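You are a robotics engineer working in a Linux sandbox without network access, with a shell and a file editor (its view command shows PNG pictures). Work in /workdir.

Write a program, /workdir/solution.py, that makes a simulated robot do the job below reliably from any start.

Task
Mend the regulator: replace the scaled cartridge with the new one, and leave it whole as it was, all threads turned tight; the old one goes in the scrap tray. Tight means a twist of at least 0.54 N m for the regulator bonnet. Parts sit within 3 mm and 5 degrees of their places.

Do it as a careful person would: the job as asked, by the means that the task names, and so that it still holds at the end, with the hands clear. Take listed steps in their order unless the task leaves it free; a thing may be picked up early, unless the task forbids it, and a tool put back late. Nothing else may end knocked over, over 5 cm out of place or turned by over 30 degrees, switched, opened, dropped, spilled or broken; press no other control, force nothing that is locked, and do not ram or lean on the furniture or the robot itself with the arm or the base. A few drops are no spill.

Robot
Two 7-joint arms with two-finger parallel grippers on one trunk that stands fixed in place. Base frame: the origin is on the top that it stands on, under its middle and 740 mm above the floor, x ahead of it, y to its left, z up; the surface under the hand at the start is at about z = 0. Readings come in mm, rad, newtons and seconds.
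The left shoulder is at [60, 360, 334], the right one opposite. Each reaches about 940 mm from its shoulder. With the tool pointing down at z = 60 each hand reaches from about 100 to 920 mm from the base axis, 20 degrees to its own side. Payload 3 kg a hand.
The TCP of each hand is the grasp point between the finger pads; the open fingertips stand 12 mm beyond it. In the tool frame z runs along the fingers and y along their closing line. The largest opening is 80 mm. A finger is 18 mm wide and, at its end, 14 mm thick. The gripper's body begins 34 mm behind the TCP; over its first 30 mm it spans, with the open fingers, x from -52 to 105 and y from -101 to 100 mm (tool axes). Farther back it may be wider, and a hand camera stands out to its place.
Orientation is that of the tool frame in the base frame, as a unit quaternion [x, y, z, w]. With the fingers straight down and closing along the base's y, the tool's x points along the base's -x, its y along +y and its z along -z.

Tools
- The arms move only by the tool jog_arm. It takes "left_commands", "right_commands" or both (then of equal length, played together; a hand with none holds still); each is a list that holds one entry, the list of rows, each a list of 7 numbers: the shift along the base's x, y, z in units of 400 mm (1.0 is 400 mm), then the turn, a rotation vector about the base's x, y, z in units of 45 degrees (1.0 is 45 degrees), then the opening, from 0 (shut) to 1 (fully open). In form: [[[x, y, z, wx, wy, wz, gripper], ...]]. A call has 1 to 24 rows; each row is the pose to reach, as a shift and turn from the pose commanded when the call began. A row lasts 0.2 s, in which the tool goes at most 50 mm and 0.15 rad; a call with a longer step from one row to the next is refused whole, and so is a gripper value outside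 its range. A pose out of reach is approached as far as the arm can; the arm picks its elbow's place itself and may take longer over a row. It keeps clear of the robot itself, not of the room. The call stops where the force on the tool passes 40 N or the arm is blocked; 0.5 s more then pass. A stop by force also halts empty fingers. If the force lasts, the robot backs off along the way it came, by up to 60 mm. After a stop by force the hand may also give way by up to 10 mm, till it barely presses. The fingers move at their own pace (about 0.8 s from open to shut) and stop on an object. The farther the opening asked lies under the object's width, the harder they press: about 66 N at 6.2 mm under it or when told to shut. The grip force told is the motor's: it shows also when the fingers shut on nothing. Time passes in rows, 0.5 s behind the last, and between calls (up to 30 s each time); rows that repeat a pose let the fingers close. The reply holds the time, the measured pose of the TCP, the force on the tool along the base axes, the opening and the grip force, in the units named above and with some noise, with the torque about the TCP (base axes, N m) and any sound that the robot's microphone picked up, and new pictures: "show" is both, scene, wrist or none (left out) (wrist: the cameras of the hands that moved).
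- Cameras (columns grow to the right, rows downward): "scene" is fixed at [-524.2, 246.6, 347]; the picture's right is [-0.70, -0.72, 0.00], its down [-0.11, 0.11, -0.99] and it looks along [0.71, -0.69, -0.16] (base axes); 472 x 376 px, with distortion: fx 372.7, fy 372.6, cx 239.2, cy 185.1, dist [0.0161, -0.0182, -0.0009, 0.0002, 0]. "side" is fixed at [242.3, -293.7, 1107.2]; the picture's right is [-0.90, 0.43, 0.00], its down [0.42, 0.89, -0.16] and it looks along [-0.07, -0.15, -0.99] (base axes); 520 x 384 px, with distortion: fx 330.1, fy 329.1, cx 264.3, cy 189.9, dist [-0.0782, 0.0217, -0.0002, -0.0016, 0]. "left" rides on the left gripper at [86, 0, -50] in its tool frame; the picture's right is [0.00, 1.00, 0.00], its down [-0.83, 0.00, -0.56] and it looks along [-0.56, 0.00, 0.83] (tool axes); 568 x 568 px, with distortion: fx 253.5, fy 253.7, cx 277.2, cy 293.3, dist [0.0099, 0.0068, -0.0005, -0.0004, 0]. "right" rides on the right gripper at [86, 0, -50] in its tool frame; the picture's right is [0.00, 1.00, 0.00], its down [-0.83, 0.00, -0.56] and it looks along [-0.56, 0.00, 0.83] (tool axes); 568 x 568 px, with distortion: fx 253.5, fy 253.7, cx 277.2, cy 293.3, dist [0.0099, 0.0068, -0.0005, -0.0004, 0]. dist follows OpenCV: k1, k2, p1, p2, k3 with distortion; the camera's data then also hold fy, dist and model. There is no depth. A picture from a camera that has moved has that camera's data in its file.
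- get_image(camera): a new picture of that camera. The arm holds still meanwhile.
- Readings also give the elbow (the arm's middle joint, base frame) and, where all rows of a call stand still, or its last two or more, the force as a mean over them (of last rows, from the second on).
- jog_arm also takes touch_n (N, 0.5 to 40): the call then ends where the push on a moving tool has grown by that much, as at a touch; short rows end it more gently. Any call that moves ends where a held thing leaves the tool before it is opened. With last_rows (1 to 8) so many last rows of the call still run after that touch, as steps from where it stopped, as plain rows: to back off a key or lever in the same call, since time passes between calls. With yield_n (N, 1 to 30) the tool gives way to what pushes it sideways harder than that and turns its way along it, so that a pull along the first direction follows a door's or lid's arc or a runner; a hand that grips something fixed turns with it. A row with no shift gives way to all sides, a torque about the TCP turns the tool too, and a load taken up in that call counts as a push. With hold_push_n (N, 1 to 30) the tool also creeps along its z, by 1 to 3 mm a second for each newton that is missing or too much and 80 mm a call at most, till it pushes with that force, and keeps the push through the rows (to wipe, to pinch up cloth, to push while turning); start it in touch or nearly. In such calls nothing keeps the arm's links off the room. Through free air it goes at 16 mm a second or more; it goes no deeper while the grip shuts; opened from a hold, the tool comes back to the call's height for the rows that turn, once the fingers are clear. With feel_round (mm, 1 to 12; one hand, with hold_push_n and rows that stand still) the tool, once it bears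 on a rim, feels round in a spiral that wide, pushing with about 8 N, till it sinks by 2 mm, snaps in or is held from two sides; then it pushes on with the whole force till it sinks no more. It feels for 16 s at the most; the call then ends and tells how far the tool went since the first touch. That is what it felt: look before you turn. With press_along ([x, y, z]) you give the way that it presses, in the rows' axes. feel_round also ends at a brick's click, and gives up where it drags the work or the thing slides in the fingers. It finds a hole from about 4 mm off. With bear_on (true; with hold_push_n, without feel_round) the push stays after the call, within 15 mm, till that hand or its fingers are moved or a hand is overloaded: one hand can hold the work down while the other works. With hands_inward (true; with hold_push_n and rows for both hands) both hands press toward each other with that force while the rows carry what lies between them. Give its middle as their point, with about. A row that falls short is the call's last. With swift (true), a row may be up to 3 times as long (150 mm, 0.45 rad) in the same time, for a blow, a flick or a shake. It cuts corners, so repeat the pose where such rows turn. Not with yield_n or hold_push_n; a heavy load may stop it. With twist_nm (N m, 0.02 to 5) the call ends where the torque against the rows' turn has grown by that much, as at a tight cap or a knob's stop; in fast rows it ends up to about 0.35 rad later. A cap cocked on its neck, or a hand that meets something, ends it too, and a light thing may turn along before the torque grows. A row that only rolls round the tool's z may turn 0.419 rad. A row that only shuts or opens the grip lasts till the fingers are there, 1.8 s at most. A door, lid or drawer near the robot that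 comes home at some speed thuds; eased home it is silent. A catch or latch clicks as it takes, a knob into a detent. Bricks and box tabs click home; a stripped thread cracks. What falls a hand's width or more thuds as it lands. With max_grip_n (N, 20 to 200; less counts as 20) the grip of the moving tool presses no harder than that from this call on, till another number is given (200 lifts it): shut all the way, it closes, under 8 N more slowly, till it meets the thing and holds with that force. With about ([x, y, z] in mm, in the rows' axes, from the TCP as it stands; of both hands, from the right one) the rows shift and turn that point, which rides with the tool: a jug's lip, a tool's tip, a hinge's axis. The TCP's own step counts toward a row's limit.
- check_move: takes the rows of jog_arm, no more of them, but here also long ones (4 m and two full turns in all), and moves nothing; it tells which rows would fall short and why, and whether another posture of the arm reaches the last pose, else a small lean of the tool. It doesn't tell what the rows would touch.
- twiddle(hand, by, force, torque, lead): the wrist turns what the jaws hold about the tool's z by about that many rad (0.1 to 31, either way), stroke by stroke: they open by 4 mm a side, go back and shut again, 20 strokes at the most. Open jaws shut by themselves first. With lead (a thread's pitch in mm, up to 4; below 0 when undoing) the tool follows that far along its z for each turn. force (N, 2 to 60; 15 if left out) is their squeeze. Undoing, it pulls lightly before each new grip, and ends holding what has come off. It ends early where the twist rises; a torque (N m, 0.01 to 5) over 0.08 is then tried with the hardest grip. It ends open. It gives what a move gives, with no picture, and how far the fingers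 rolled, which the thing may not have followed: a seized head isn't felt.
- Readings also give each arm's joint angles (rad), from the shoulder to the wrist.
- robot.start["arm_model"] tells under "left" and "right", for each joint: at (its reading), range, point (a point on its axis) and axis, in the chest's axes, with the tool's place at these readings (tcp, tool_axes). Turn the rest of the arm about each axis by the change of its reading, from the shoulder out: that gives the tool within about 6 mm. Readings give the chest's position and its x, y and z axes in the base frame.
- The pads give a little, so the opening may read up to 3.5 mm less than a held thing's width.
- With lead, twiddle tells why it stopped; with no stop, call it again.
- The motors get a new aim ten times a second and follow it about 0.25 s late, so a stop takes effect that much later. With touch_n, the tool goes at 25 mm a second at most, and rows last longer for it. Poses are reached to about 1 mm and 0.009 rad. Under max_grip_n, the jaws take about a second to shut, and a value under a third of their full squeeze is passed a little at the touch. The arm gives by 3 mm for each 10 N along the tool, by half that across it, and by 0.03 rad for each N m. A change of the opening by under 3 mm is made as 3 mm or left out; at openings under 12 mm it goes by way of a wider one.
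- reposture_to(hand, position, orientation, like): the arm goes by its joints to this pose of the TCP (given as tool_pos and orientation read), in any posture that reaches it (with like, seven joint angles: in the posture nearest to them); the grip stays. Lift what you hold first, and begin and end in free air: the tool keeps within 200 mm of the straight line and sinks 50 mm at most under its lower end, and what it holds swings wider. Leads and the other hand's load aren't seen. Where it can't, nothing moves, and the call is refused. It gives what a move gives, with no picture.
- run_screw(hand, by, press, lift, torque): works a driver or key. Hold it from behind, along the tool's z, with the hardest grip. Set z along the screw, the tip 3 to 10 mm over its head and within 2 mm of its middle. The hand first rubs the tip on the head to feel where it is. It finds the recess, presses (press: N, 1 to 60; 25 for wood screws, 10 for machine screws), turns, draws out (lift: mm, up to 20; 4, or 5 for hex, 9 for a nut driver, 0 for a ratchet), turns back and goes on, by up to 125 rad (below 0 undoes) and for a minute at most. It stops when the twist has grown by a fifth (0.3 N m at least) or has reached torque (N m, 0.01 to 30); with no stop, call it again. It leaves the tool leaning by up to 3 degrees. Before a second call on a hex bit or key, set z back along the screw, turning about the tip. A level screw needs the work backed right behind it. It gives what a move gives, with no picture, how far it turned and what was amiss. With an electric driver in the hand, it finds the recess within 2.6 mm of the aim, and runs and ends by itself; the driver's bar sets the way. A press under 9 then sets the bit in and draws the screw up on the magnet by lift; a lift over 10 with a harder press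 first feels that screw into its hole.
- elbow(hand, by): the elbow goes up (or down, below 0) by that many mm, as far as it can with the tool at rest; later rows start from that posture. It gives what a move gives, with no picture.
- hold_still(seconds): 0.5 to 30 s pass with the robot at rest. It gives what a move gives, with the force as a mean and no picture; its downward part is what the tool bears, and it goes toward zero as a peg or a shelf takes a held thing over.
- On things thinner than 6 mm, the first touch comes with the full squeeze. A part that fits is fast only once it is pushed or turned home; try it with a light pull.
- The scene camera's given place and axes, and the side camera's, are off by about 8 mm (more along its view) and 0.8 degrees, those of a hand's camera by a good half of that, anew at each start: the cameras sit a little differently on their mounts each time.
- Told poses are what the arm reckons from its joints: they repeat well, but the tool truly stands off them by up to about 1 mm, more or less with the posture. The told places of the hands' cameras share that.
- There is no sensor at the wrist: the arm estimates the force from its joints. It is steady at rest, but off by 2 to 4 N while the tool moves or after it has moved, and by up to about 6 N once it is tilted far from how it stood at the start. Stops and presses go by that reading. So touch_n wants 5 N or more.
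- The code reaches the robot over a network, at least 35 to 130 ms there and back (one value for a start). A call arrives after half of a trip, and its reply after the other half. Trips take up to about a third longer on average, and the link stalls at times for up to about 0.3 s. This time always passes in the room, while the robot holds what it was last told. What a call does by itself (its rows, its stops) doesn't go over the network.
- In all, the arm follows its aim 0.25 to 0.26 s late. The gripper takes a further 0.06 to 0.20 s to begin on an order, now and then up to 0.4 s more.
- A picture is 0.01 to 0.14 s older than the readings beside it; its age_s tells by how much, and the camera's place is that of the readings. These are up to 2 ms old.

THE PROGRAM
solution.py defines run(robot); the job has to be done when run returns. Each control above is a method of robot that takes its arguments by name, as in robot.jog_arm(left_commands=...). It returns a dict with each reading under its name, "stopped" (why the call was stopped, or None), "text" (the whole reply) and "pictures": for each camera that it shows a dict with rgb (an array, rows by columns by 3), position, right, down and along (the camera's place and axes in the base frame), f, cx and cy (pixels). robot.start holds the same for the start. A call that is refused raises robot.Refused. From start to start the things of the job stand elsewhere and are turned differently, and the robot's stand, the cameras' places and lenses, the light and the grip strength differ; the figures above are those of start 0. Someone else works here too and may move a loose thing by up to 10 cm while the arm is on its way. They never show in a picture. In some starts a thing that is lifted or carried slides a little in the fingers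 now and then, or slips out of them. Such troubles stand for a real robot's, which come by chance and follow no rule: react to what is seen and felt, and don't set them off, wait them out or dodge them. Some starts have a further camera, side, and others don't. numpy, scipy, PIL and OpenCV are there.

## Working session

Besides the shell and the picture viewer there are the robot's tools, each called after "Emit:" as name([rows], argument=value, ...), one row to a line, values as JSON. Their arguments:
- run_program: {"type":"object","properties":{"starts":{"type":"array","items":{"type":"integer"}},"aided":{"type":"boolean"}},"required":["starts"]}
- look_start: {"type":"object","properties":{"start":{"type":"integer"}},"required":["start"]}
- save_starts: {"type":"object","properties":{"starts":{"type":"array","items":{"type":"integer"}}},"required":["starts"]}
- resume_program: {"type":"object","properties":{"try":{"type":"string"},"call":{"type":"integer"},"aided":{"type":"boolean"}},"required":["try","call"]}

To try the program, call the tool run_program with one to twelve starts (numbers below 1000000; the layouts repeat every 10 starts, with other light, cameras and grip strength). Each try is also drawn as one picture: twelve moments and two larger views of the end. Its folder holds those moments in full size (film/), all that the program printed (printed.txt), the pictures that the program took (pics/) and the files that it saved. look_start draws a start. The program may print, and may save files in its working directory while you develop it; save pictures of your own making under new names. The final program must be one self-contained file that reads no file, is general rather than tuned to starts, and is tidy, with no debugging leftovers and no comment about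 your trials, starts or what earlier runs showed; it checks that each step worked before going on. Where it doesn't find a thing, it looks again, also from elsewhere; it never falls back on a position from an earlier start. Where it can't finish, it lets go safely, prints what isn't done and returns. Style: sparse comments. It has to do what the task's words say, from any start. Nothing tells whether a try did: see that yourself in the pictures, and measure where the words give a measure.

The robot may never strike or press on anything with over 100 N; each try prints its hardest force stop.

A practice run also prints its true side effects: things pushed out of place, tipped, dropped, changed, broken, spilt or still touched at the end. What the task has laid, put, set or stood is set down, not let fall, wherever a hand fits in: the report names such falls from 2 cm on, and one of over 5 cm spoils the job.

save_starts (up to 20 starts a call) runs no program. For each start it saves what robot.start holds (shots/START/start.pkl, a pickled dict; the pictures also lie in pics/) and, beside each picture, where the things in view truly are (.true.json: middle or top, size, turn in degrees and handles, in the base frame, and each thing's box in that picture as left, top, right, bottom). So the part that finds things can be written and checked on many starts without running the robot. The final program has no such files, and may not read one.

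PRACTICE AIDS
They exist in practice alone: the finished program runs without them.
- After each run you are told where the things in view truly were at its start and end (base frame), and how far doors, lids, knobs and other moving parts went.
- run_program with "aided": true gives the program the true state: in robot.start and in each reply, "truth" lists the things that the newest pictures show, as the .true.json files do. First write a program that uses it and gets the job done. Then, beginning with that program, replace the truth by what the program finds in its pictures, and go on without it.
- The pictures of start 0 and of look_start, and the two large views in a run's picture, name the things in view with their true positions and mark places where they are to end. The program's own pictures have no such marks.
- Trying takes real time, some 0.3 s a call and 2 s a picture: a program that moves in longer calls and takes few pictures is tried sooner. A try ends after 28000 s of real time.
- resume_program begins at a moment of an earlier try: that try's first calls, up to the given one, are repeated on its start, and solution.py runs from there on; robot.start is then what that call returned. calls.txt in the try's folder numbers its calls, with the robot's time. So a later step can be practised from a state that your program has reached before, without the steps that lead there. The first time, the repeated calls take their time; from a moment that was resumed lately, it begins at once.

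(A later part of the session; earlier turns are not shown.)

```bash
cd /workdir; cat src/d_1view.py src/d_2things.py
```

```text
# Pictures

def ramp(value, zero, one):
    return np.clip((np.float32(value) - zero) / (one - zero), 0, 1)


def disc(radius):
    return cv2.getStructuringElement(cv2.MORPH_ELLIPSE, (2 * int(radius) + 1,) * 2)


def mat_tone(tone):
    """The commonest tone among the greenest of a picture."""
    tones = cv2.GaussianBlur(tone, (0, 0), 2)[::4, ::4].reshape(-1, 3)
    tones = tones[tones[:, 2] > min(3.3, np.median(tones[:, 2]) - 0.1)]
    mat = np.median(tones[np.argsort(tones[:, 0] + 0.3 * tones[:, 1])[:len(tones) // 40]], 0)
    for _ in range(6):
        away = norm(tones[:, :2] - mat[:2])
        mat = np.median(tones[away < away.min() + 0.09], 0)
    return mat if mat[0] < 0.02 and mat[1] < -0.05 else np.float32([-0.17, -0.23, 4.7])


class View:
    """A hand camera's picture. Colours are judged against the green mat, which cancels light and colour cast."""

    def __init__(self, picture, hand, hands):
        self.hand, self.rgb = hand, np.asarray(picture['rgb'])
        self.axes = np.array([picture[key] for key in ('right', 'down', 'along')], float)
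        self.focal = np.array([picture['f'], picture.get('fy', picture['f'])])
        self.middle = np.array([picture['cx'], picture['cy']])
        self.lens = np.array(picture.get('dist', np.zeros(5)), float)
        self.tool, self.gap = self.axes.T @ hand.camera_axes, hand.gap
        self.origin = hand.pos + self.tool @ hand.camera_place
        pixels = np.mgrid[1.5:self.rgb.shape[0]:4, 1.5:self.rgb.shape[1]:4][::-1].transpose(1, 2, 0)
        flat = cv2.undistortPoints(((pixels - self.middle) / self.focal).reshape(-1, 1, 2), np.eye(3), self.lens).reshape(pixels.shape)
        self.rays = unit(flat @ self.axes[:2] + self.axes[2])
        self.clear = self.full_size(~self.on_robot(hands) & (flat[..., 1] < 0.7))
        self.scale = self.focal[0] / self.origin[2]
        self.layers = self.tell_colours()

    def closed(self, image, millimetres):
        return cv2.morphologyEx(image, cv2.MORPH_CLOSE, disc(1 + millimetres * self.scale))

    def tell_colours(self):
        red, green, blue = np.moveaxis(np.log(cv2.GaussianBlur(np.float32(self.rgb), (0, 0), 0.7) + 4), 2, 0)
        tone = np.stack([red - green, blue - green, green], 2)
        red, blue, light = np.moveaxis(tone - mat_tone(tone), 2, 0)
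        grey = np.log(cv2.GaussianBlur(self.rgb.mean(2, np.float32), (0, 0), 0.6) + 25)
        fine = (self.closed(grey, 2.5) + self.closed(-grey, 2.5)) / (0.72 + self.scale / 2)
        tinted = np.maximum(ramp(np.hypot(red, blue), 0.07, 0.19), ramp(light, -1.5, -2.0))
        thing = self.closed(np.maximum(tinted, ramp(fine, 0.09, 0.18)), 2.5)
        brass, glare = tinted * ramp(red - blue, 0.35, 0.65), ramp(self.rgb[..., 0], 225, 245)
        brass = np.maximum(brass, glare * cv2.dilate(brass, disc(1 + 7 * self.scale)))
        black, white, bluish = ramp(light, -0.45, -1.0), tinted * (1 - brass) * ramp(light, -0.15, 0.2), ramp(blue - red, 0.2, 0.45)
        return {'thing': thing, 'mat': 1 - thing, 'wiry': self.closed(ramp(fine, 0.07, 0.2), 6), 'black': black, 'lit': 1 - black,
                'white': white, 'dull': 1 - white, 'brass': brass, 'plain': 1 - brass, 'grey': thing * (1 - brass),
                'brown': np.maximum(tinted * ramp(red - blue, 0.13, 0.27), black * (1 - bluish)),
                'motley': self.closed(np.max([bluish, ramp(light, -0.2, -0.7) * tinted, brass], 0), 8)}

    def project(self, points, mount=None):
        """Pixels of points, with the error of the camera's mount taken out."""
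        mount = self.hand.mount if mount is None else mount
        local = ((points - self.origin) @ self.axes.T - mount[:3]) @ Rotation.from_rotvec(mount[3:] / 300).as_matrix()
        x, y = np.clip(np.moveaxis(local[..., :2], -1, 0) / np.maximum(local[..., 2], 1e-3), -1.6, 1.6)
        k1, k2, p1, p2, k3 = self.lens
        r2 = x * x + y * y
        scale = 1 + r2 * (k1 + r2 * (k2 + r2 * k3))
        return np.stack([x * scale + 2 * p1 * x * y + p2 * (r2 + 2 * x * x),
                         y * scale + 2 * p2 * x * y + p1 * (r2 + 2 * y * y)], -1) * self.focal + self.middle

    def full_size(self, mask):
        return cv2.resize(np.float32(mask), self.rgb.shape[1::-1])

    def on_robot(self, hands):
        """Which rays meet the robot itself or what it holds."""
        post = np.linspace((0, 0, 100), (-180, 0, 1000), 30)
        balls = [np.c_[post, np.full(30, 28)], [[0, 0, 30, 58], [25, 0, 95, 42], [-35, 0, 95, 42], [-80, 0, 95, 42]]]
        for hand in hands:
            arm = hand.arm
            balls.append(np.c_[arm.balls(hand.q)[0], arm.radius][~arm.load & ~arm.finger])
            balls.append([[*at(arm.shoulder, 60) - [back, 0, 0], 88] for back in (0, 70)])
            for side in (-1, 1):
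                finger = [(0, side * (hand.gap / 2 + out), z) for out, z in ((6, 4), (8, -9), (14, -22), (20, -34))]
                balls.append(np.c_[hand.pos + finger @ hand.rot.T, [13, 14, 15, 17]])
            if hand.part:
                along = np.linspace(8, hand.part.height - 8, 5)[:, None] - hand.part.hold
                balls.append(np.c_[hand.pos + (hand.grasp.point + along * hand.grasp.axis) @ hand.rot.T, np.full(5, hand.part.radius + 5)])
        balls = np.vstack(balls)
        centres = balls[:, :3] - self.origin
        keep = norm(centres) > balls[:, 3] + 22
        return (self.rays @ centres[keep].T > np.sqrt(norm(centres[keep]) ** 2 - balls[keep, 3] ** 2)).any(2)

    def sample(self, image, pixels):
        """The image at the pixels, which are rows of points; 0 outside it."""
        rows = np.float32(pixels)
        return np.vstack([cv2.remap(image, rows[i:i + 30000], None, cv2.INTER_LINEAR) for i in range(0, len(rows), 30000)])

    def edges(self, points, outward, reach, inner, outer, masked=True):
        """Looks along each outward direction for the step from the inner layer to the outer; gives places, directions and weights."""
        pixels = self.project(points)
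        ways = unit(self.project(points + outward) - pixels)
        steps = np.arange(-reach - 3, reach + 3.1, 0.25)
        lines = pixels[:, None] + steps[:, None] * ways[:, None]
        inside, outside, clear = (np.cumsum(self.sample(image, lines), 1) for image in (self.layers[inner], self.layers[outer], self.clear))
        contrast = (inside[:, 12:-12] - inside[:, :-24]) * (outside[:, 24:] - outside[:, 12:-12]) / 144
        if masked:
            contrast *= clear[:, 24:] - clear[:, :-24] > 23
        best = np.argmax(contrast - 0.1 * abs(steps[12:-12]) / reach, 1)
        return pixels + (steps[12 + best, None] + 0.125) * ways, ways, ramp(contrast.max(1), 0.25, 0.6)

    def pads(self):
        """Points on the edges of the black finger pads, and their outward directions."""
        sides = [((9, 2.5, 9.3), (9, 7.5, 9.3), (0, 0, 1)), ((-9, 2.5, -4.9), (-9, 7.5, -4.9), (0, 0, -1)),
                 ((9, 8.8, -3), (9, 8.8, 8), (0, 1, 0)), ((5, 8.7, -4.9), (-6, 8.7, -4.9), (0, 1, 0)),
                 ((-9, 0.4, -4), (-9, 0.4, -1), (0, -1, 0))]
        points = np.vstack([np.linspace(a, b, 5) for a, b, _ in sides]) + [0, self.gap / 2, 0]
        outward = np.repeat([way for _, _, way in sides], 5, 0)
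        points, outward = (np.vstack([half, half * [1, -1, 1]]) for half in (points, outward))
        return self.origin + (points - self.hand.camera_place) @ self.tool.T, outward @ self.tool.T


def find_mount(views):
    """Sets the error of a hand camera's mount from where the pads stand in its pictures."""
    def likeness(mount):
        return sum(way * view.sample(view.layers['lit'], view.project(points + 2 * way * outward, mount)[None]).sum()
                   for view, (points, outward) in zip(views, rims) for way in (-1, 1))
    rims, hand = [view.pads() for view in views], views[0].hand
    hand.mount = max((np.array([x, y, z, 0, 0, 0.]) for x in range(-16, 17, 2) for y in range(-16, 17, 2) for z in range(-24, 25, 6)), key=likeness)
    for reach in (6, 4, 2):
        found = [view.edges(*rim, reach, 'black', 'lit', False) for view, rim in zip(views, rims)]

        def misses(mount):
            return np.concatenate([weights * np.arcsinh(((view.project(points, mount) - pixels) * ways).sum(1))
                                   for view, (points, _), (pixels, ways, weights) in zip(views, rims, found)])
        hand.mount = least_squares(lambda mount: np.r_[misses(mount) / len(views) ** 0.5, mount / [4, 4, 8, 1.2, 1.2, 1.5]],
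                                   hand.mount, loss='soft_l1').x


# What the things look like. A look gives, for a view and some poses, groups of points with the layer expected there.

def lattice(xs, ys, z):
    return np.array([(x, y, z) for x in xs for y in ys], float)


def border(half_x, half_y, z, count, share=0.9):
    """Points along the sides of a rectangle, and their outward directions."""
    along = np.linspace(-share, share, count)
    sides = [(lattice([way * half_x], along * half_y, z), (way, 0, 0)) for way in (-1, 1)]
    sides += [(lattice(along[::2] * half_x, [way * half_y], z), (0, way, 0)) for way in (-1, 1)]
    return np.vstack([points for points, _ in sides]), np.vstack([np.tile(way, (len(points), 1)) for points, way in sides])


def rigid_look(*groups):
    def look(view, poses):
        return [(layer, points @ spin(poses[:, 2]).transpose(0, 2, 1) + (poses * [1, 1, 0])[:, None]) for layer, points in groups]
    return look


def on_leaflet(points):
    """Points of the leaflet's sloping face, given from its middle, upward and sideways."""
    return points[:, :1] * [0.451, 0, 0.892] + points * [0, 1, 0] + [-29, 0, 132.5]


REGULATOR_LOOK = rigid_look(('brass', np.vstack([lattice([0], (-80, -60, -35, 35, 60, 80), 48), [(0, 0, z) for z in (70, 100, 125)]])),
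                            ('grey', lattice((-34, 34), (-120, -90, -60, 60, 90, 120), 5)), ('mat', border(56, 146, 3, 7)[0]))
TRAY_LOOK = rigid_look(('grey', border(42, 57, 20, 5)[0]), ('thing', lattice((-20, 20), (-30, 0, 30), 4)), ('mat', border(58, 73, 20, 5)[0]))
LEAFLET_LOOK = rigid_look(('white', on_leaflet(border(135, 197, 0, 7)[0])), ('dull', on_leaflet(border(162, 224, 0, 7)[0])),
                          ('mat', lattice([-112], np.linspace(-200, 200, 7), 0)))


def plate_rim(view, pose):
    points, outward = border(45, 130, 5, 40, 0.96)
    points, outward = placed(points, pose), outward @ spin(pose[2]).T
    points[((view.origin - points) * outward).sum(1) > 0, 2] = 0
    return points, outward


def leaflet_rim(view, pose):
    points, outward = border(148.5, 210, 0, 30)
    return placed(on_leaflet(points), pose), (on_leaflet(points + outward) - on_leaflet(points)) @ spin(pose[2]).T


@lru_cache(None)
def silhouettes(part, distance):
    """Points spread evenly over a part's outline, and their outward directions, for each angle between its axis (x) and the line
    of sight (in the plane of x and y); they are counted from its middle."""
    rings = np.vstack([np.linspace(a, b, int(2 * norm(np.subtract(a, b))) + 2) for a, b in zip(part.profile, part.profile[1:])])
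    surface = (rings[:, None, :1] - part.height / 2) * [1, 0, 0] + rings[:, None, 1:] * axis_of(np.arange(120) * TURN / 120, 0)[:, [2, 0, 1]]
    points, outward = [], []
    for angle in np.arange(0, np.pi + 0.01, SIGHT_STEP):
        plane, shade = np.array([axis_of(angle - UPRIGHT, 0), UP]), np.zeros((400, 600), np.uint8)
        flat = 5 * surface @ plane.T / (1 + surface @ axis_of(angle, 0) / distance)[..., None] + (300, 200)
        for ring in np.int32(np.round(flat)):
            cv2.fillConvexPoly(shade, ring, 1)
        shade = cv2.morphologyEx(shade, cv2.MORPH_CLOSE, disc(3))
        contour = max(cv2.findContours(shade, cv2.RETR_EXTERNAL, cv2.CHAIN_APPROX_NONE)[0], key=len)[:, 0]
        picks = np.arange(72) * len(contour) // 72
        points.append(surface.reshape(-1, 3)[cKDTree(flat.reshape(-1, 2)).query(contour[picks])[1]])
        outward.append(unit((np.roll(contour, -8, 0) - np.roll(contour, 8, 0))[picks] @ [[0, 1.0], [-1, 0]]) @ plane)
    return np.array(points), np.array(outward)


def round_rim(part, stance, stride=1):
    """A part's outline as a view sees it, and its outward directions; a pose is that of its held point."""
    def rim(view, poses):
        axis = axis_of(poses[..., 2], stance[0])
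        middle = poses * [1, 1, 0] + stance[1] * UP + (part.height / 2 - part.hold) * axis
        sight = middle - view.origin
        points, outward = silhouettes(part, min((125, 220, 450), key=lambda distance: abs(np.log(distance / norm(sight).mean()))))
        across = unit(np.cross(sight, axis) + 1e-6 * view.axes[0])
        frame = np.stack([axis, np.cross(axis, across), across], -2)
        angle = np.round(np.arccos(np.clip((unit(sight) * axis).sum(-1), -1, 1)) / SIGHT_STEP).astype(int)
        return middle[..., None, :] + points[angle, ::stride] @ frame, outward[angle, ::stride] @ frame
    return rim


def round_look(part, stance):
    rim = round_rim(part, stance, 4)

    def look(view, poses):
        points, outward = rim(view, poses)
        core = (points[:, ::3] + 2 * points.mean(1, keepdims=True)) / 3
        groups = [('unknown', np.hstack([points - 3 * outward, core])), (part.colour, points - 4 * outward), ('ground', points + 4 * outward)]
        if part in (NEW, OLD):
            stem = (poses * [1, 1, 0] + stance[1] * UP)[:, None] + 3 * outward[:, ::5]
            groups.append(('brass' if part is NEW else 'plain', stem))
        return groups
    return look


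def match(views, look, poses):
    """How well the views together agree with a thing at each of the poses, from 0 to 1."""
    hits = seen = 0
    for view in views:
        groups = [(layer, view.project(points)) for layer, points in look(view, poses)]
        clear = [view.sample(view.clear, pixels) for _, pixels in groups]
        hits = hits + np.array([(view.sample(view.layers[layer], pixels) * free).mean(1) for (layer, pixels), free in zip(groups, clear)])
        seen = seen + np.array([free.mean(1) for free in clear])
    return (hits / (seen + 0.15 * np.maximum(1 - seen, 0) + 1e-6)).prod(0) * ramp(seen.mean(0), 0.3, 0.85)


def search(views, look, places, yaws):
    """The best score and pose among these places and yaws."""
    best = 0.0, np.zeros(3)
    for yaw, first in product(yaws, range(0, len(places), 2000)):
        poses = np.insert(np.float64(places[first:first + 2000]), 2, yaw, 1)
        scores = match(views, look, poses)
        best = max(best, (scores.max(), poses[scores.argmax()]), key=lambda found: found[0])
    return best


def grid(centre, reach, step):
    line = np.arange(-reach, reach + 0.1, step)
    return np.stack(np.meshgrid(line + centre[0], line + centre[1], indexing='ij'), -1)


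def trace(views, rim, pose, layers, reaches):
    """Fits a thing's pose to the step between two layers at its rim; also gives the share of the rim that agrees."""
    scale = np.array([1, 1, 50, 1.0])
    start = state = np.r_[pose, 0] * scale
    for reach in reaches:
        pose = (state / scale)[:3]
        rims = [rim(view, pose) for view in views]
        own = [(points - at(pose, 0)) @ spin(pose[2]) for points, _ in rims]
        found = [view.edges(*seen, reach, *layers) for view, seen in zip(views, rims)]
        weights = np.concatenate([weights for _, _, weights in found])

        def misses(state):
            return np.concatenate([((view.project(placed(points, state / scale)) - pixels) * ways).sum(1) + state[3]
                                   for view, points, (pixels, ways, _) in zip(views, own, found)])
        state = least_squares(lambda state: np.r_[weights * np.arcsinh(misses(state) / max(0.7, reach / 4)), (state - start) / [20, 20, 20, 1]],
                              state, loss='soft_l1').x
    return (state / scale)[:3], np.mean(weights * (abs(misses(state)) < 2))


def find_part(views, part, stances, places, yaws):
    """The best score and Place for a part, with its held point over one of these places."""
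    best = 0.0, None
    near = [cv2.dilate(view.layers['unknown'] * view.clear, disc(1 + 22 * view.scale)) for view in views]
    for stance in stances:
        upright, points = stance[0] == UPRIGHT, np.insert(places, 2, stance[1], 1)[:, None]
        likely = places[np.max([view.sample(image, view.project(points))[:, 0] for view, image in zip(views, near)], 0) > 0.7]
        look = round_look(part, stance)
        score, pose = search(views, look, likely, [0] if upright else yaws)
        if score > 0.15:
            score, pose = search(views, look, grid(pose, 4, 1).reshape(-1, 2), [0] if upright else pose[2] + np.linspace(-0.2, 0.2, 7))
        if score > best[0]:
            best = score, Place(pose[:2], pose[2], *stance)
    return best
```

```bash
cd /workdir; cat src/d_3bench.py
```

```text
class Bench:
    """What is known of the bench and the things on it. places holds the loose parts, also those in the regulator."""
    CELL = 8

    def __init__(self, hands):
        self.fixed = {'stand': stand_shape([hand.arm for hand in hands])}
        self.cells = grid((200, 0), 1000, self.CELL)
        self.bare, self.seen = np.zeros((2, 2, *self.cells.shape[:2]), bool)
        self.clutter = np.zeros_like(self.bare[0])
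        self.regulator = self.tray = self.leaflet = self.top = None
        self.places, self.stack, self.missing = {}, set(), {}

    @property
    def shapes(self):
        shapes = {**self.fixed, **{part.name: part_shape(part, place) for part, place in self.places.items()}}
        if self.regulator is not None:
            shapes['regulator'] = union(regulator_shape(self.regulator), *(shapes.pop(part.name) for part in self.stack))
            shapes['walls'] = walls_shape(self.regulator)
        if self.tray is not None:
            shapes['tray'] = tray_shape(self.tray)
        if self.leaflet is not None:
            shapes['leaflet'] = leaflet_shape(self.leaflet)
        return shapes

    def apart(self, places, but=(), z=15):
        """How far places on the bench are from the known things."""
        return union(*(shape for name, shape in self.shapes.items() if name not in but))(np.insert(places, 2, z, -1))

    def way_out(self, part):
        """The small shift that takes a part farthest from the things that it is close to."""
        shifts = 2 * np.array(SEARCH)
        rooms = self.apart((middle_of(part, self.places[part]) + shifts)[:, :2], [part.name])
        return shifts[np.argmax(np.minimum(rooms, part.height / 2 + 8))]

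    def in_sight(self, origin, places):
        way = np.linspace(np.insert(places, 2, 20, -1), origin, 40)[5:]
        return self.apart(way[..., :2], [part.name for part in self.places], way[..., 2]).min(0) > 8

    def inside(self, mask):
        """How deep each cell lies in a mask."""
        return np.minimum(cv2.distanceTransform(np.uint8(mask), cv2.DIST_L2, 3), len(mask)) * self.CELL

    def lookup(self, table, places):
        cell = np.clip(np.round((places[..., :2] - self.cells[0, 0]) / self.CELL).astype(int), 0, len(table) - 1)
        return table[cell[..., 0], cell[..., 1]]

    def put(self, part, place):
        self.take(part)
        self.places[part] = place

    def seat(self, part, foot):
        self.put(part, Place(self.regulator[:2], 0.0, UPRIGHT, foot + part.hold))
        self.stack.add(part)

    def take(self, part):
        self.places.pop(part, None)
        self.missing.pop(part, None)
        self.stack.discard(part)

    def foot(self, part):
        return self.places[part].z - part.hold if part in self.stack else np.inf

    def lose(self, part, xy, stray=20):
        """A part that may have strayed onto the regulator counts as standing high on it."""
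        self.take(part)
        if norm(xy - self.regulator[:2]) < stray:
            self.seat(part, part.seat + 30)
        self.missing[part] = xy

    def carve(self, views):
        """Notes where the views show that there is nothing on the mat, and nothing a little above it."""
        for view, (level, z) in product(views, enumerate((0, 22))):
            pixels = view.project(np.insert(self.cells, 2, z, 2))
            self.bare[level] |= view.sample(cv2.erode(view.layers['mat'] * view.clear, disc(1)), pixels) > 0.6
            self.seen[level] |= view.sample(view.clear, pixels) > 0.5
        self.clutter = binary_opening(self.clutter & ~self.bare.all(0), np.ones((2, 2)))
        side = self.inside(~self.clutter) - self.inside(self.clutter) + self.CELL * (self.clutter - 0.5)
        self.fixed['clutter'] = lambda p: prism(self.lookup(side, p), p[..., 2] - 28)

    def read(self, views):
        """Maps the bare mat and looks for the large things; True if all of them are found."""
        self.regulator = self.tray = self.leaflet = None
        self.carve(views)
        _, labels, stats, _ = cv2.connectedComponentsWithStats(cv2.morphologyEx(np.uint8(self.bare[0]), cv2.MORPH_OPEN, disc(2)))
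        areas = stats[1:, cv2.CC_STAT_AREA]
        if not len(areas):
            return False
        mat = np.uint8(np.isin(labels, 1 + np.nonzero(areas > 0.15 * areas.max())[0]))
        self.top = cv2.fillConvexPoly(np.zeros_like(mat), cv2.convexHull(cv2.findNonZero(mat)), 1) > 0
        depth = self.inside(self.top & ~self.bare[0]) * self.seen[0]

        def find(look, deep, yaws, least):
            score, pose = search(views, look, self.cells[(depth > deep) & (self.apart(self.cells, ['walls']) > 30)], yaws)
            near = grid(pose, 8, 4).reshape(-1, 2)
            return search(views, look, near, pose[2] + np.linspace(-0.1, 0.1, 5))[1] if score > least else None
        self.regulator = find(REGULATOR_LOOK, 25, np.arange(24) * np.pi / 24 - np.pi / 2, 0.36)
        self.leaflet = find(LEAFLET_LOOK, 50, np.arange(48) * TURN / 48, 0.25)
        if self.leaflet is not None:
            self.leaflet = trace(views, leaflet_rim, self.leaflet, ('white', 'mat'), (12, 6, 4))[0]
            if self.regulator is not None and (self.leaflet - self.regulator)[:2] @ axis_of(self.regulator[2], 0)[:2] < 0:
                self.regulator[2] += np.pi
        self.tray = find(TRAY_LOOK, 25, np.arange(12) * np.pi / 12, 0.55)
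        return all(pose is not None for pose in (self.regulator, self.tray, self.leaflet))

    def note_clutter(self, views):
        """Whatever else these views show on the mat counts as a low obstacle."""
        unknown = (self.inside(self.top) > 30) & (self.apart(self.cells) > 20) & (norm(self.cells - self.places[NEW].xy) > 60)
        cells = self.cells[unknown]
        for view in views:
            shown = view.sample(view.clear, view.project(np.insert(cells, 2, 0, 1))[:, None])[:, 0] > 0.5
            self.clutter[unknown] |= shown & self.in_sight(view.origin, cells)
        self.carve(views)

    def see_regulator(self, views):
        """Places the regulator more closely by its base plate."""
        places = grid(self.regulator, 16, 2).reshape(-1, 2)
        _, pose = search(views, REGULATOR_LOOK, places, self.regulator[2] + np.linspace(-0.1, 0.1, 5))
        pose, share = trace(views, plate_rim, pose, ('grey', 'mat'), (14, 8, 4, 3))
        if share < 0.15 or norm(pose[:2] - self.regulator[:2]) > 25:
            raise Trouble('the regulator is not seen clearly')
        self.move_regulator(pose)

    def move_regulator(self, pose):
        self.regulator = pose
        for part in self.stack:
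            self.places[part] = self.places[part]._replace(xy=pose[:2])

    def see_tray(self, view):
        places = grid(self.tray, 132, 4).reshape(-1, 2)
        score, pose = search([view], TRAY_LOOK, places, self.tray[2] + np.linspace(-0.75, 0.75, 13))
        if score < 0.3:
            raise Trouble('the scrap tray is not where it was')
        self.tray = pose

    def explain(self, view, part):
        """Tells in a view the things that are unknown, or may be the part, from the ground on which it may show."""
        heights = np.r_[0:80:10, 80:min(280, view.origin[2] - 30):25][:, None, None, None]
        points = view.origin + view.rays * (heights - view.origin[2]) / np.minimum(view.rays[..., 2:], -0.05)
        met = {name: np.array([shape(level) < 2 for level in points]) for name, shape in self.shapes.items() if name != part.name}
        off = ~self.lookup(self.top, points[0])
        covered = view.full_size(np.any(list(met.values()), (0, 1)) | off)
        hidden = view.full_size(np.any([hits[4 if name == 'leaflet' else 1:].any(0) for name, hits in met.items()], 0) | off)
        view.clear = np.minimum(view.clear, 1 - view.full_size(np.any([hits[6:] for hits in met.values()], (0, 1))))
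        unknown = np.maximum(view.closed(view.layers['thing'], 9) * (1 - covered), view.layers[part.colour] * (1 - hidden))
        view.layers['unknown'] = cv2.morphologyEx(unknown, cv2.MORPH_OPEN, disc(0.5 + 4.5 * view.scale))
        view.layers['ground'] = np.maximum(view.layers['mat'], 0.7 * np.maximum(hidden, covered * (1 - unknown)))

    def seek(self, part, views, near, reach, stances, yaws=ANY_YAW, shunned=()):
        """The best score and Place for a part within reach of a place; it may also be on the regulator's plate or in the tray."""
        for view in views:
            self.explain(view, part)
        places = grid(near, reach, 4).reshape(-1, 2)
        places = places[self.lookup(self.top, places)]
        places = places[(self.apart(places, [part.name]) > -8) & np.all([norm(places - xy) > 40 for xy in shunned], 0)]
        floor = RAISED * (union(regulator_shape(self.regulator), tray_shape(self.tray))(np.insert(places, 2, 2, 1)) < 0)
        return max((find_part(views, part, [(rise, z + level) for rise, z in stances], places[floor == level], yaws)
                    for level in np.unique(floor)), key=lambda found: found[0], default=(0.0, None))

    def identify(self, part, views, near):
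        """The score, Place and kind of what looks like a part; it may be another one that has been knocked there."""
        score, place = self.seek(part, views, near, 80, part.stances)
        found = [(score, place, part)]
        for other, was in self.places.items():
            if place and other not in self.stack and other.radius >= part.radius:
                stayed, _ = self.seek(other, views, was.xy, 8, other.stances)
                score, there = self.seek(other, views, place.xy, 56, other.stances)
                if score > max(stayed, 0.5) and norm(middle_of(other, there) - middle_of(part, place)) < 30:
                    found.append((score - 0.1, there, other))
        return max(found, key=lambda entry: entry[0])

    def is_bare(self, view, xy):
        pixels = view.project(np.insert(grid(xy, 40, 5), 2, 0, -1))
        return (view.sample(view.layers['thing'] * view.clear, pixels) > 0.95).mean() < 0.12

    def spots(self, hands):
        """Places to park a part, those first that have the most free room round them for these hands."""
        shapes = self.shapes
        cells = self.cells[::2, ::2][((self.inside(self.bare.all(0)) > 60) & (self.apart(self.cells) > 60))[::2, ::2]]
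        tall = union(*(shapes[name] for name in ('stand', 'walls', 'leaflet') if name in shapes))
        ease = [tall(np.insert(cells, 2, 150, 1)) - 110, self.apart(cells) - 10, self.lookup(self.inside(self.top), cells)]
        for hand in hands:
            reach = norm(cells - hand.arm.shoulder[:2])
            ease += [reach - 260, 800 - reach]
        return cells[np.argsort(norm(cells - self.regulator[:2]) / 10 - np.minimum(np.min(ease, 0), 115))]
```

```bash
cd /workdir; sed -n 660,700p runs/020_start135/log.txt | cut -c1-260; cat dev/probe_dev.py; cat runs/021_start2/log.txt | tail -40 | cut -c1-240; ls runs/020_start135 | head -20; cat runs/020_start135/printed.txt | tail
```

```text
393 check_home>probe>_jr>rise>go r t1003  [301.7, 149.9, 214.9] y89.4 F [-0.3, -0.4, -1.1] T -0.13 g 0.0   
   # station r [101.68 -59.22  31.52] yaw 3.14 lean -0.60 sweep 0.0 room 22
394 fit>fetch>lift>pick>approach>open r t1006 cpu1.5 [301.7, 149.9, 214.6] y89.4 F [-0.3, -0.4, -1.2] T -0.12 g 69.5   
395 lift>pick>approach>visit>travel>_hs r t1008  [208.3, 42.2, 222.0] y135.1 F [1.0, 1.9, 0.5] T -0.07 g 69.5 dev 0.13  
396 lift>pick>approach>visit>travel>_hs r t1010  [101.5, -59.1, 215.3] y180.0 F [4.0, -1.8, 1.7] T -0.27 g 69.5 dev 0.01  
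397 screw_on>fit>fetch>lift>pick>approach PIC p37 
   # find_part bonnet 0.88 [ 51.49 -59.22   3.14  -0.21] true [66.0, -59.0, 22.0] 103 62.0
   # find_part bonnet 0.07 [  39.49 -115.22    3.89   -0.21] true [66.0, -59.0, 22.0] 103 62.0
   # trace [ 50.71 -60.26   3.19] 0.71
398 lift>pick>approach>descend>go r t1016  [101.0, -58.2, 97.5] y-177.1 F [0.6, 1.4, 2.8] T 0.12 g 69.5   
399 screw_on>fit>fetch>lift>pick>approach PIC p38 
   # find_part bonnet 0.55 [ 56.71 -48.26   2.87  -0.21] true [66.0, -59.0, 22.0] 103 62.0
   # find_part bonnet 0.13 [  38.71 -116.26    3.94   -0.21] true [66.0, -59.0, 22.0] 103 62.0
!! 399 TROUBLE the bonnet is not where it was
400 recover>_jr>rise>go r t1020 cpu1.4 [101.2, -58.2, 214.5] y-177.1 F [0.4, 0.3, -0.2] T -0.19 g 69.5   
   # station r [-79.29 -60.26 400.  ] yaw 0.00 lean 0.00 sweep 0.0 room -49
   # station l [-79.29 -60.26 400.  ] yaw 0.00 lean 0.00 sweep 0.0 room -49
   # station r [  50.71 -190.26  400.  ] yaw 1.57 lean 0.00 sweep 0.0 room 30
401 _jf>find>visit>travel>_hs r t1024 cpu2.7 [31.9, -80.0, 265.1] y173.0 F [5.7, 0.5, -0.7] T -0.2 g 69.5 dev 0.02  
402 _jf>find>visit>travel>_hs r t1026  [-5.3, -117.8, 309.0] y151.7 F [0.8, -0.3, -1.6] T -0.08 g 69.5 dev 0.04  
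403 _jf>find>visit>travel>_hs r t1027  [-22.4, -148.0, 371.0] y147.1 F [1.7, -0.5, 0.4] T -0.13 g 69.5 dev 0.07  
404 _jf>find>visit>travel>_hs r t1029  [12.3, -183.6, 391.1] y121.8 F [1.4, 1.3, -0.8] T -0.12 g 69.5 dev 0.10  
405 _jf>find>visit>travel>_hs r t1030  [54.8, -189.7, 394.5] y92.4 F [-0.2, 0.3, -0.7] T -0.15 g 69.5 dev 0.34  
!! 406 _jf>find>visit>travel>_hs stopped (right hand): the arm was blocked (upper arm on something outside); the commanded pose is now the measured one
!! 406 _jf>find>visit>travel>_hs ['the right upper arm leant on something, up to 22 N']
406 _jf>find>visit>travel>_hs r t1032  [54.6, -189.5, 394.4] y91.9 F [1.4, -0.4, -1.1] T -0.19 g 69.5 dev 0.25  STOP
!! 406 TROUBLE the right arm was stopped on its way (stopped (right hand): the arm was blocked (upper arm on something outside); the commanded pose is now the measured one)
!! 406 FIND bonnet None None true [66.0, -59.0, 22.0] 103 n 406 rel [-235. -209.   22.]
   # station r [-79.29 -60.26 400.  ] yaw 0.00 lean 0.00 sweep 0.0 room -49
   # station l [-79.29 -60.26 400.  ] yaw 0.00 lean 0.00 sweep 0.0 room -49
   # station r [  50.71 -190.26  400.  ] yaw 1.57 lean 0.00 sweep 0.0 room 30
!! 407 _jf>find>visit>travel>_hs stopped (right hand): the arm was blocked (upper arm on something outside); the commanded pose is now the measured one
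!! 407 _jf>find>visit>travel>_hs ['the right upper arm leant on something, up to 60 N', 'hardest press of base, trunk or arm so far: 37 N']
407 _jf>find>visit>travel>_hs r t1036 cpu1.9 [51.5, -190.3, 398.7] y91.1 F [0.7, -0.3, 0.3] T -0.18 g 69.5 dev 0.23  STOP
!! 407 TROUBLE the right arm was stopped on its way (stopped (right hand): the arm was blocked (upper arm on something outside); the commanded pose is now the measured one)
!! 407 FIND bonnet None None true [66.0, -59.0, 22.0] 103 n 407 rel [-235. -209.   22.]
   # station r [-79.29 -60.26 400.  ] yaw 0.00 lean 0.00 sweep 0.0 room -49
   # station l [-79.29 -60.26 400.  ] yaw 0.00 lean 0.00 sweep 0.0 room -49
   # station r [  50.71 -190.26  400.  ] yaw 1.57 lean 0.00 sweep 0.0 room 30
!! 408 _jf>find>visit>travel>_hs stopped (right hand): the arm was blocked (upper arm on something outside); the commanded pose is now the measured one
!! 408 _jf>find>visit>travel>_hs ['the right upper arm leant on something, up to 70 N', 'hardest press of base, trunk or arm so far: 44 N']

DATA = []
_hstep = Hand.step
def _hs(hand, planner, q):
    before = hand.q
    try: return _hstep(hand, planner, q)
    finally: DATA.append((hand.name, before, q, hand.q, job_[0].other(hand).q)); _pk.dump(DATA, open('dev.pkl', 'wb'))
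Hand.step = _hs
_ws = walls_shape
def walls_shape(pose):
    f = _ws(pose); return lambda p: f(p) - 90
job_ = []
def _run(robot):
    job = Job(robot); job_.append(job); job.survey(); rng = np.random.default_rng(int(job.bench.regulator[1]) + 1000)
    for k in range(70):
        hand = job.hands[k // 35]
        p = np.array([rng.uniform(-50, 450), hand.arm.shoulder[1] + rng.uniform(-350, 350), rng.uniform(300, 450)])
        st = job.station(hand, p, None, rng.uniform(-np.pi, np.pi), rng.choice([0, 0, 0.5, -0.5]))
        if st.room > 20:
            try: job.visit(hand, st)
            except Trouble as e: pass
140 visit>travel>_hs l t300  [355.1, 229.6, 405.8] y80.1 F [0.7, -0.6, 0.4] T -0.07 g 80.0 dev 0.01  
141 visit>travel>_hs l t302  [378.6, 352.0, 417.3] y104.0 F [0.8, 1.3, 0.2] T 0.05 g 80.0 dev 0.00  
142 visit>travel>_hs l t303  [356.3, 471.3, 430.3] y129.2 F [0.6, 0.4, -1.4] T 0.2 g 80.0 dev 0.02  
143 visit>travel>_hs l t305  [295.5, 573.6, 441.9] y155.0 F [1.0, 0.1, -0.8] T 0.11 g 80.0 dev 0.03  
   # station l [ 22.77 253.77 321.18] yaw 0.00 lean 0.00 sweep 0.0 room -inf
   # station l [204.89 476.77 393.85] yaw 2.41 lean 0.50 sweep 0.0 room 43
144 visit>travel>_hs l t307  [216.2, 530.8, 409.3] y151.8 F [-0.1, 0.9, -0.1] T 0.11 g 80.0 dev 0.04  
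145 visit>travel>_hs l t308  [204.9, 476.5, 393.6] y137.8 F [-0.1, 0.6, 0.8] T -0.11 g 80.0 dev 0.05  
   # station l [280.13 107.48 394.37] yaw 2.12 lean -0.50 sweep 0.0 room 90
146 visit>travel>_hs l t311  [205.9, 610.0, 484.3] y121.0 F [-0.4, 0.4, 1.4] T 0.06 g 80.0 dev 0.04  
147 visit>travel>_hs l t313  [292.9, 533.5, 460.5] y36.5 F [-0.7, 0.7, 2.7] T 0.06 g 80.0 dev 0.00  
148 visit>travel>_hs l t314  [342.9, 435.4, 438.0] y-33.9 F [0.4, 0.4, 2.1] T -0.12 g 80.0 dev 0.05  
149 visit>travel>_hs l t316  [357.8, 327.0, 419.8] y-101.1 F [1.1, 0.3, 0.6] T 0.13 g 80.0 dev 0.03  
150 visit>travel>_hs l t318  [337.7, 215.7, 405.7] y-170.2 F [1.2, 0.7, -0.2] T 0.19 g 80.0 dev 0.01  
151 visit>travel>_hs l t320  [279.7, 107.4, 394.8] y121.2 F [0.9, 0.1, -1.5] T 0.24 g 80.0 dev 0.01  
   # station l [214.13 216.82 396.88] yaw -1.28 lean 0.50 sweep 0.0 room 86
152 visit>travel>_hs l t323  [256.5, 144.5, 402.9] y172.6 F [1.7, 0.5, -1.4] T 0.19 g 80.0 dev 0.00  
153 visit>travel>_hs l t325  [235.1, 181.5, 403.0] y-125.4 F [0.9, -0.7, -1.1] T 0.22 g 80.0 dev 0.00  
154 visit>travel>_hs l t327  [214.5, 217.4, 397.3] y-73.0 F [0.4, -0.1, -1.3] T 0.17 g 80.0 dev 0.01  
   # station l [191.16 501.26 355.73] yaw 1.29 lean 0.00 sweep 0.0 room 41
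155 visit>travel>_hs l t329  [245.3, 388.1, 398.3] y3.3 F [1.2, 1.2, -1.0] T 0.05 g 80.0 dev 0.01  
156 visit>travel>_hs l t331  [190.7, 501.5, 355.8] y74.0 F [0.6, 0.9, -0.5] T 0.12 g 80.0 dev 0.03  
   # station l [333.59  99.14 311.96] yaw 1.54 lean -0.50 sweep 0.0 room 89
157 visit>travel>_hs l t334  [274.2, 454.9, 353.5] y-15.3 F [0.8, 0.9, -0.4] T 0.26 g 80.0 dev 0.05  
158 visit>travel>_hs l t336  [340.7, 363.2, 341.3] y-102.4 F [0.2, 1.3, -0.7] T 0.14 g 80.0 dev 0.04  
159 visit>travel>_hs l t339  [365.9, 237.6, 323.7] y170.0 F [0.8, 0.9, -2.1] T 0.23 g 80.0 dev 0.01  
160 visit>travel>_hs l t341  [333.9, 99.5, 312.3] y88.2 F [1.2, -0.5, -1.4] T 0.25 g 80.0 dev 0.07  
   # station l [419.91 706.26 430.51] yaw 0.96 lean 0.00 sweep 0.0 room 87
161 visit>travel>_hs l t344 cpu1.1 [419.8, 180.1, 347.6] y172.2 F [-0.2, -0.2, -0.6] T 0.18 g 80.0 dev 0.05  
162 visit>travel>_hs l t346  [480.4, 294.9, 389.9] y-100.8 F [0.9, 0.4, -0.9] T 0.2 g 80.0 dev 0.05  
163 visit>travel>_hs l t349  [498.3, 434.7, 440.5] y-15.8 F [0.5, 0.7, 0.1] T 0.11 g 80.0 dev 0.06  
164 visit>travel>_hs l t350  [419.6, 706.9, 430.2] y55.3 F [-0.2, 0.0, -0.2] T 0.12 g 80.0 dev 0.02  
   # station l [ 82.6  252.32 355.8 ] yaw -2.49 lean -0.50 sweep 0.0 room -26
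   # station l [146.21 660.59 441.36] yaw -2.81 lean 0.50 sweep 0.0 room 44
165 visit>travel>_hs l t354 cpu1.1 [340.8, 721.1, 422.9] y0.3 F [-0.1, 0.9, 0.3] T 0.1 g 80.0 dev 0.05  
166 visit>travel>_hs l t356  [266.2, 715.1, 427.0] y-53.0 F [0.3, 0.8, 1.1] T -0.03 g 80.0 dev 0.02  
167 visit>travel>_hs l t358  [199.5, 693.0, 435.5] y-109.5 F [0.3, -0.3, 0.0] T 0.01 g 80.0 dev 0.01  
168 visit>travel>_hs l t360  [146.6, 660.4, 441.3] y-160.8 F [1.0, 0.7, 0.4] T 0.0 g 80.0 dev 0.10  
   # station l [ 94.6  371.44 342.33] yaw 0.00 lean 0.50 sweep 0.0 room -inf
!! END t360 calls 168 cpu 72
calls.txt
film
film.png
log.txt
p00.pkl
p01.pkl
p02.pkl
p03.pkl
p04.pkl
p05.pkl
p06.pkl
p07.pkl
p08.pkl
p09.pkl
p10.pkl
p11.pkl
p12.pkl
p13.pkl
p14.pkl
p15.pkl
420 _jf>find>visit>travel>_hs stopped (right hand): the arm was blocked (upper arm on something outside); the commanded pose is now the measured one
420 _jf>find>visit>travel>_hs ['the right upper arm leant on something, up to 247 N', 'hardest press of base, trunk or arm so far: 235 N']
420 TROUBLE the right arm was stopped on its way (stopped (right hand): the arm was blocked (upper arm on something outside); the commanded pose is now the measured one)
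420 FIND bonnet None None true [66.0, -59.0, 22.0] 103 n 420 rel [-235. -209.   22.]
PRINT Stopped, as the right arm was stopped on its way (stopped (right hand): the arm was blocked (upper arm on something outside); the commanded pose is now the measured
END t1081 calls 420 cpu 222
```

```bash
cd /workdir; cat /tmp/mock.py; cat /tmp/m7.py; cat /tmp/k2.py; cat /tmp/ed1.py; cat dev/log.sh
```

```text
# smoke test: replays the survey of an old run, then plans grasps of lying parts
import sys, os, glob, pickle, numpy as np
os.chdir('/tmp'); os.makedirs('mk',exist_ok=True); os.chdir('mk')
exec(open('/workdir/solution.py').read())
import time
def setup(d,more=()):
    d='/workdir/runs/'+d
    start=pickle.load(open(d+'/p00.pkl','rb'))
    class R:
        Refused=KeyError
        def __init__(s): s.start=start
    job=Job(R())
    def view(i):
        p=pickle.load(open(d+'/p%02d.pkl'%i,'rb')); job.hands[0].readings.update(p['read']); return View(p['pic'],job.hands[p['cam']=='left'],job.hands)
    job.views+=[view(i) for i in range(1,5)]
    for h in job.hands: h.rest=h.q
    SPY.append(type('S',(),{'n':0}))
    job.survey(); st,job.main=job.choose_main()
    job.pick=lambda *a: _print('   pick',a[0].name,'%.0f'%a[2].room,a[3][:6]); job.park=lambda *a: None
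    for p in (BONNET,SPRING,OLD): job.bench.take(p)
    job.bench.carve([view(i) for i in more])
    return job
def test(job,part,xy,yaw):
    t=time.time(); job.bench.put(part,Place(np.array(xy,float),yaw,*part.stances[1]))
    try: r=job.fetch(part,at(job.bench.regulator,part.seat+part.hold)[None],['regulator'])[1].room
    except Trouble as e: r=e
    _print(part.name,xy,yaw,r,'%.1fs'%(time.time()-t)); job.bench.take(part)
if __name__=='__main__':
    job=setup('014_start54',(12,13,14)); test(job,NEW,(388.5,-422),3.27)
    job=setup('014_start43',(14,15,16)); test(job,SPRING,(475,218),0); test(job,SPRING,(451,218),np.pi); test(job,OLD,(478,80),0.2)
    test(job,SPRING,(331,120),1.57); test(job,SPRING,(271,150),1.0); test(job,NEW,(335,140),1.57);  test(job,NEW,(365,50),1.57); test(job,BONNET,(380,50),1.57)
    job=setup('014_start59',(12,13,14)); test(job,NEW,(310,-388),0.25)
exec(open('/tmp/m2.py').read())
import sys
SL=[0]
if 0:
    _room,_hr=Planner.room,Planner.hand_room
    _g=Planner.gaps
    def room(s,q,touch=None):
        arm=s.arm
        return np.minimum(_room(s,q,touch)+SL[0],250*np.minimum(q-arm.low,arm.high-q).reshape(-1,7).min(1))
    Planner.room=room; Planner.hand_room=lambda s,*a: _hr(s,*a)+SL[0]
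cases=[('102',OLD,(374,-198),np.radians(41),{}),('108',BONNET,(157,-235),1.05,{}),('109',OLD,(16,-64),np.radians(-101),{}),('111',SPRING,(435,-96),np.radians(94),{BONNET:(430,-137)}),('101',OLD,(462,-185),np.radians(63),{})]
for s,part,xy,yaw,others in cases[int(sys.argv[1])::2]:
    job=setup('017_start'+s,(8,9,10)); b=job.bench; picks=[]; stub(job,picks)
    L=[l for l in open('/workdir/runs/017_start%s/log.txt'%s)]
    k=max(i for i,l in enumerate(L) if 'FIND '+part.name in l)
    F=[l for l in L[:k] if 'find_part '+part.name in l][-2:]; l=max(F,key=lambda l:float(l.split(part.name)[1].split()[0]))
    v=np.array(l[l.index('[')+1:l.index(']')].split(),float)
    for p,q in others.items(): b.put(p,Place(np.array(q,float),0,UPRIGHT,p.hold))
    for SL[0] in (0,):
        job.tried_grasps=[]; b.put(part,Place(v[:2],v[2],*part.stances[1])); t=time.time(); n=len(picks)
        goals=[at(b.tray,22)] if part is OLD else [at(b.regulator,part.seat+part.hold)]
        G=job.ranked_grasps(part,[part.name])
        try: job.lift(part,goals,['tray' if part is OLD else 'regulator']); r='ok %.0f %s'%(picks[-1][2].room,np.round(picks[-1][3][:1]+picks[-1][3][2:5],1))
        except Trouble as e: r='NO' if len(picks)==n else 'nudge'
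        _print(s,part.name,v,'slack',SL[0],len(G),r,'%.0fs'%(time.time()-t),flush=True)
    if part is not OLD:
        h=job.hands[1]; b.take(part)
        for yaw in (0,1,2):
            g=loose(part,part.height/2,50,yaw,0.0)._replace(stance=Place(xy,yaw,*part.stances[1])); h.part,h.grasp=part,g
            spots=[]
            for q in b.spots(job.hands):
                if len(spots)<12 and all(norm(q-o)>60 for o in spots): spots.append(q)
            t=time.time(); st=job.lay_ready(h,[at(q,17) for q in spots]); h.part=None
            b.put(part,Place(st.xy,st.yaw+yaw,*part.stances[1])); t=time.time()-t
            c=job.choose_grasp(part,goals,['regulator']); b.take(part)
            _print('   lay',st.xy,'%.0f %.0fs'%(st.room,t),c[0].name,c[1][3:6],c[2].room,c[3] and c[3].room)
__name__='x'; exec(open('/tmp/mock.py').read())
job=setup('020_start135'); rec=pickle.load(open('/workdir/runs/020_start135/p38.pkl','rb')); h=job.hands[0]; h.readings.update(rec['read'])
_print(h.q, h.arm.low, h.arm.high)
for k in range(3):
    st=job.station(h,np.array([50.71,-190.26,400]),None,1.57)
    B=h.arm.balls(st.q)[0]; w=job.bench.shapes['walls'](B)-h.arm.radius
    _print(st.q,st.room,'wall',w.min().round(),B[w.argmin()],'agil',h.arm.agility(st.q))
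    a,b=h.arm.pairs; own=norm(B[a]-B[b])-h.arm.radius[a]-h.arm.radius[b]; _print('own',own[~h.arm.load[b]].min())
import re
def sub(f, a, b, n=1):
    s=open(f).read(); assert s.count(a)>=1, (f,a); assert n!=1 or s.count(a)==1, (f,a,s.count(a)); open(f,'w').write(s.replace(a,b))
A,B,C,D1,D2,D3,J=['/workdir/src/'+x for x in 'a_head.py b_plan.py c_hand.py d_1view.py d_2things.py d_3bench.py e_job.py'.split()]
def between(f,a,b,new):
    s=open(f).read(); i=s.index(a); j=s.index(b,i) if b else len(s); open(f,'w').write(s[:i]+new+s[j:])
#!/bin/bash
sed -E 's/ +/ /g; s/, /,/g' /workdir/runs/$1*/log.txt | awk -v a=${2:-0} -v b=${3:-9999} '{if ($1+0>0) n=$1+0} n>=a && n<=b' | cut -c1-${4:-190}
```

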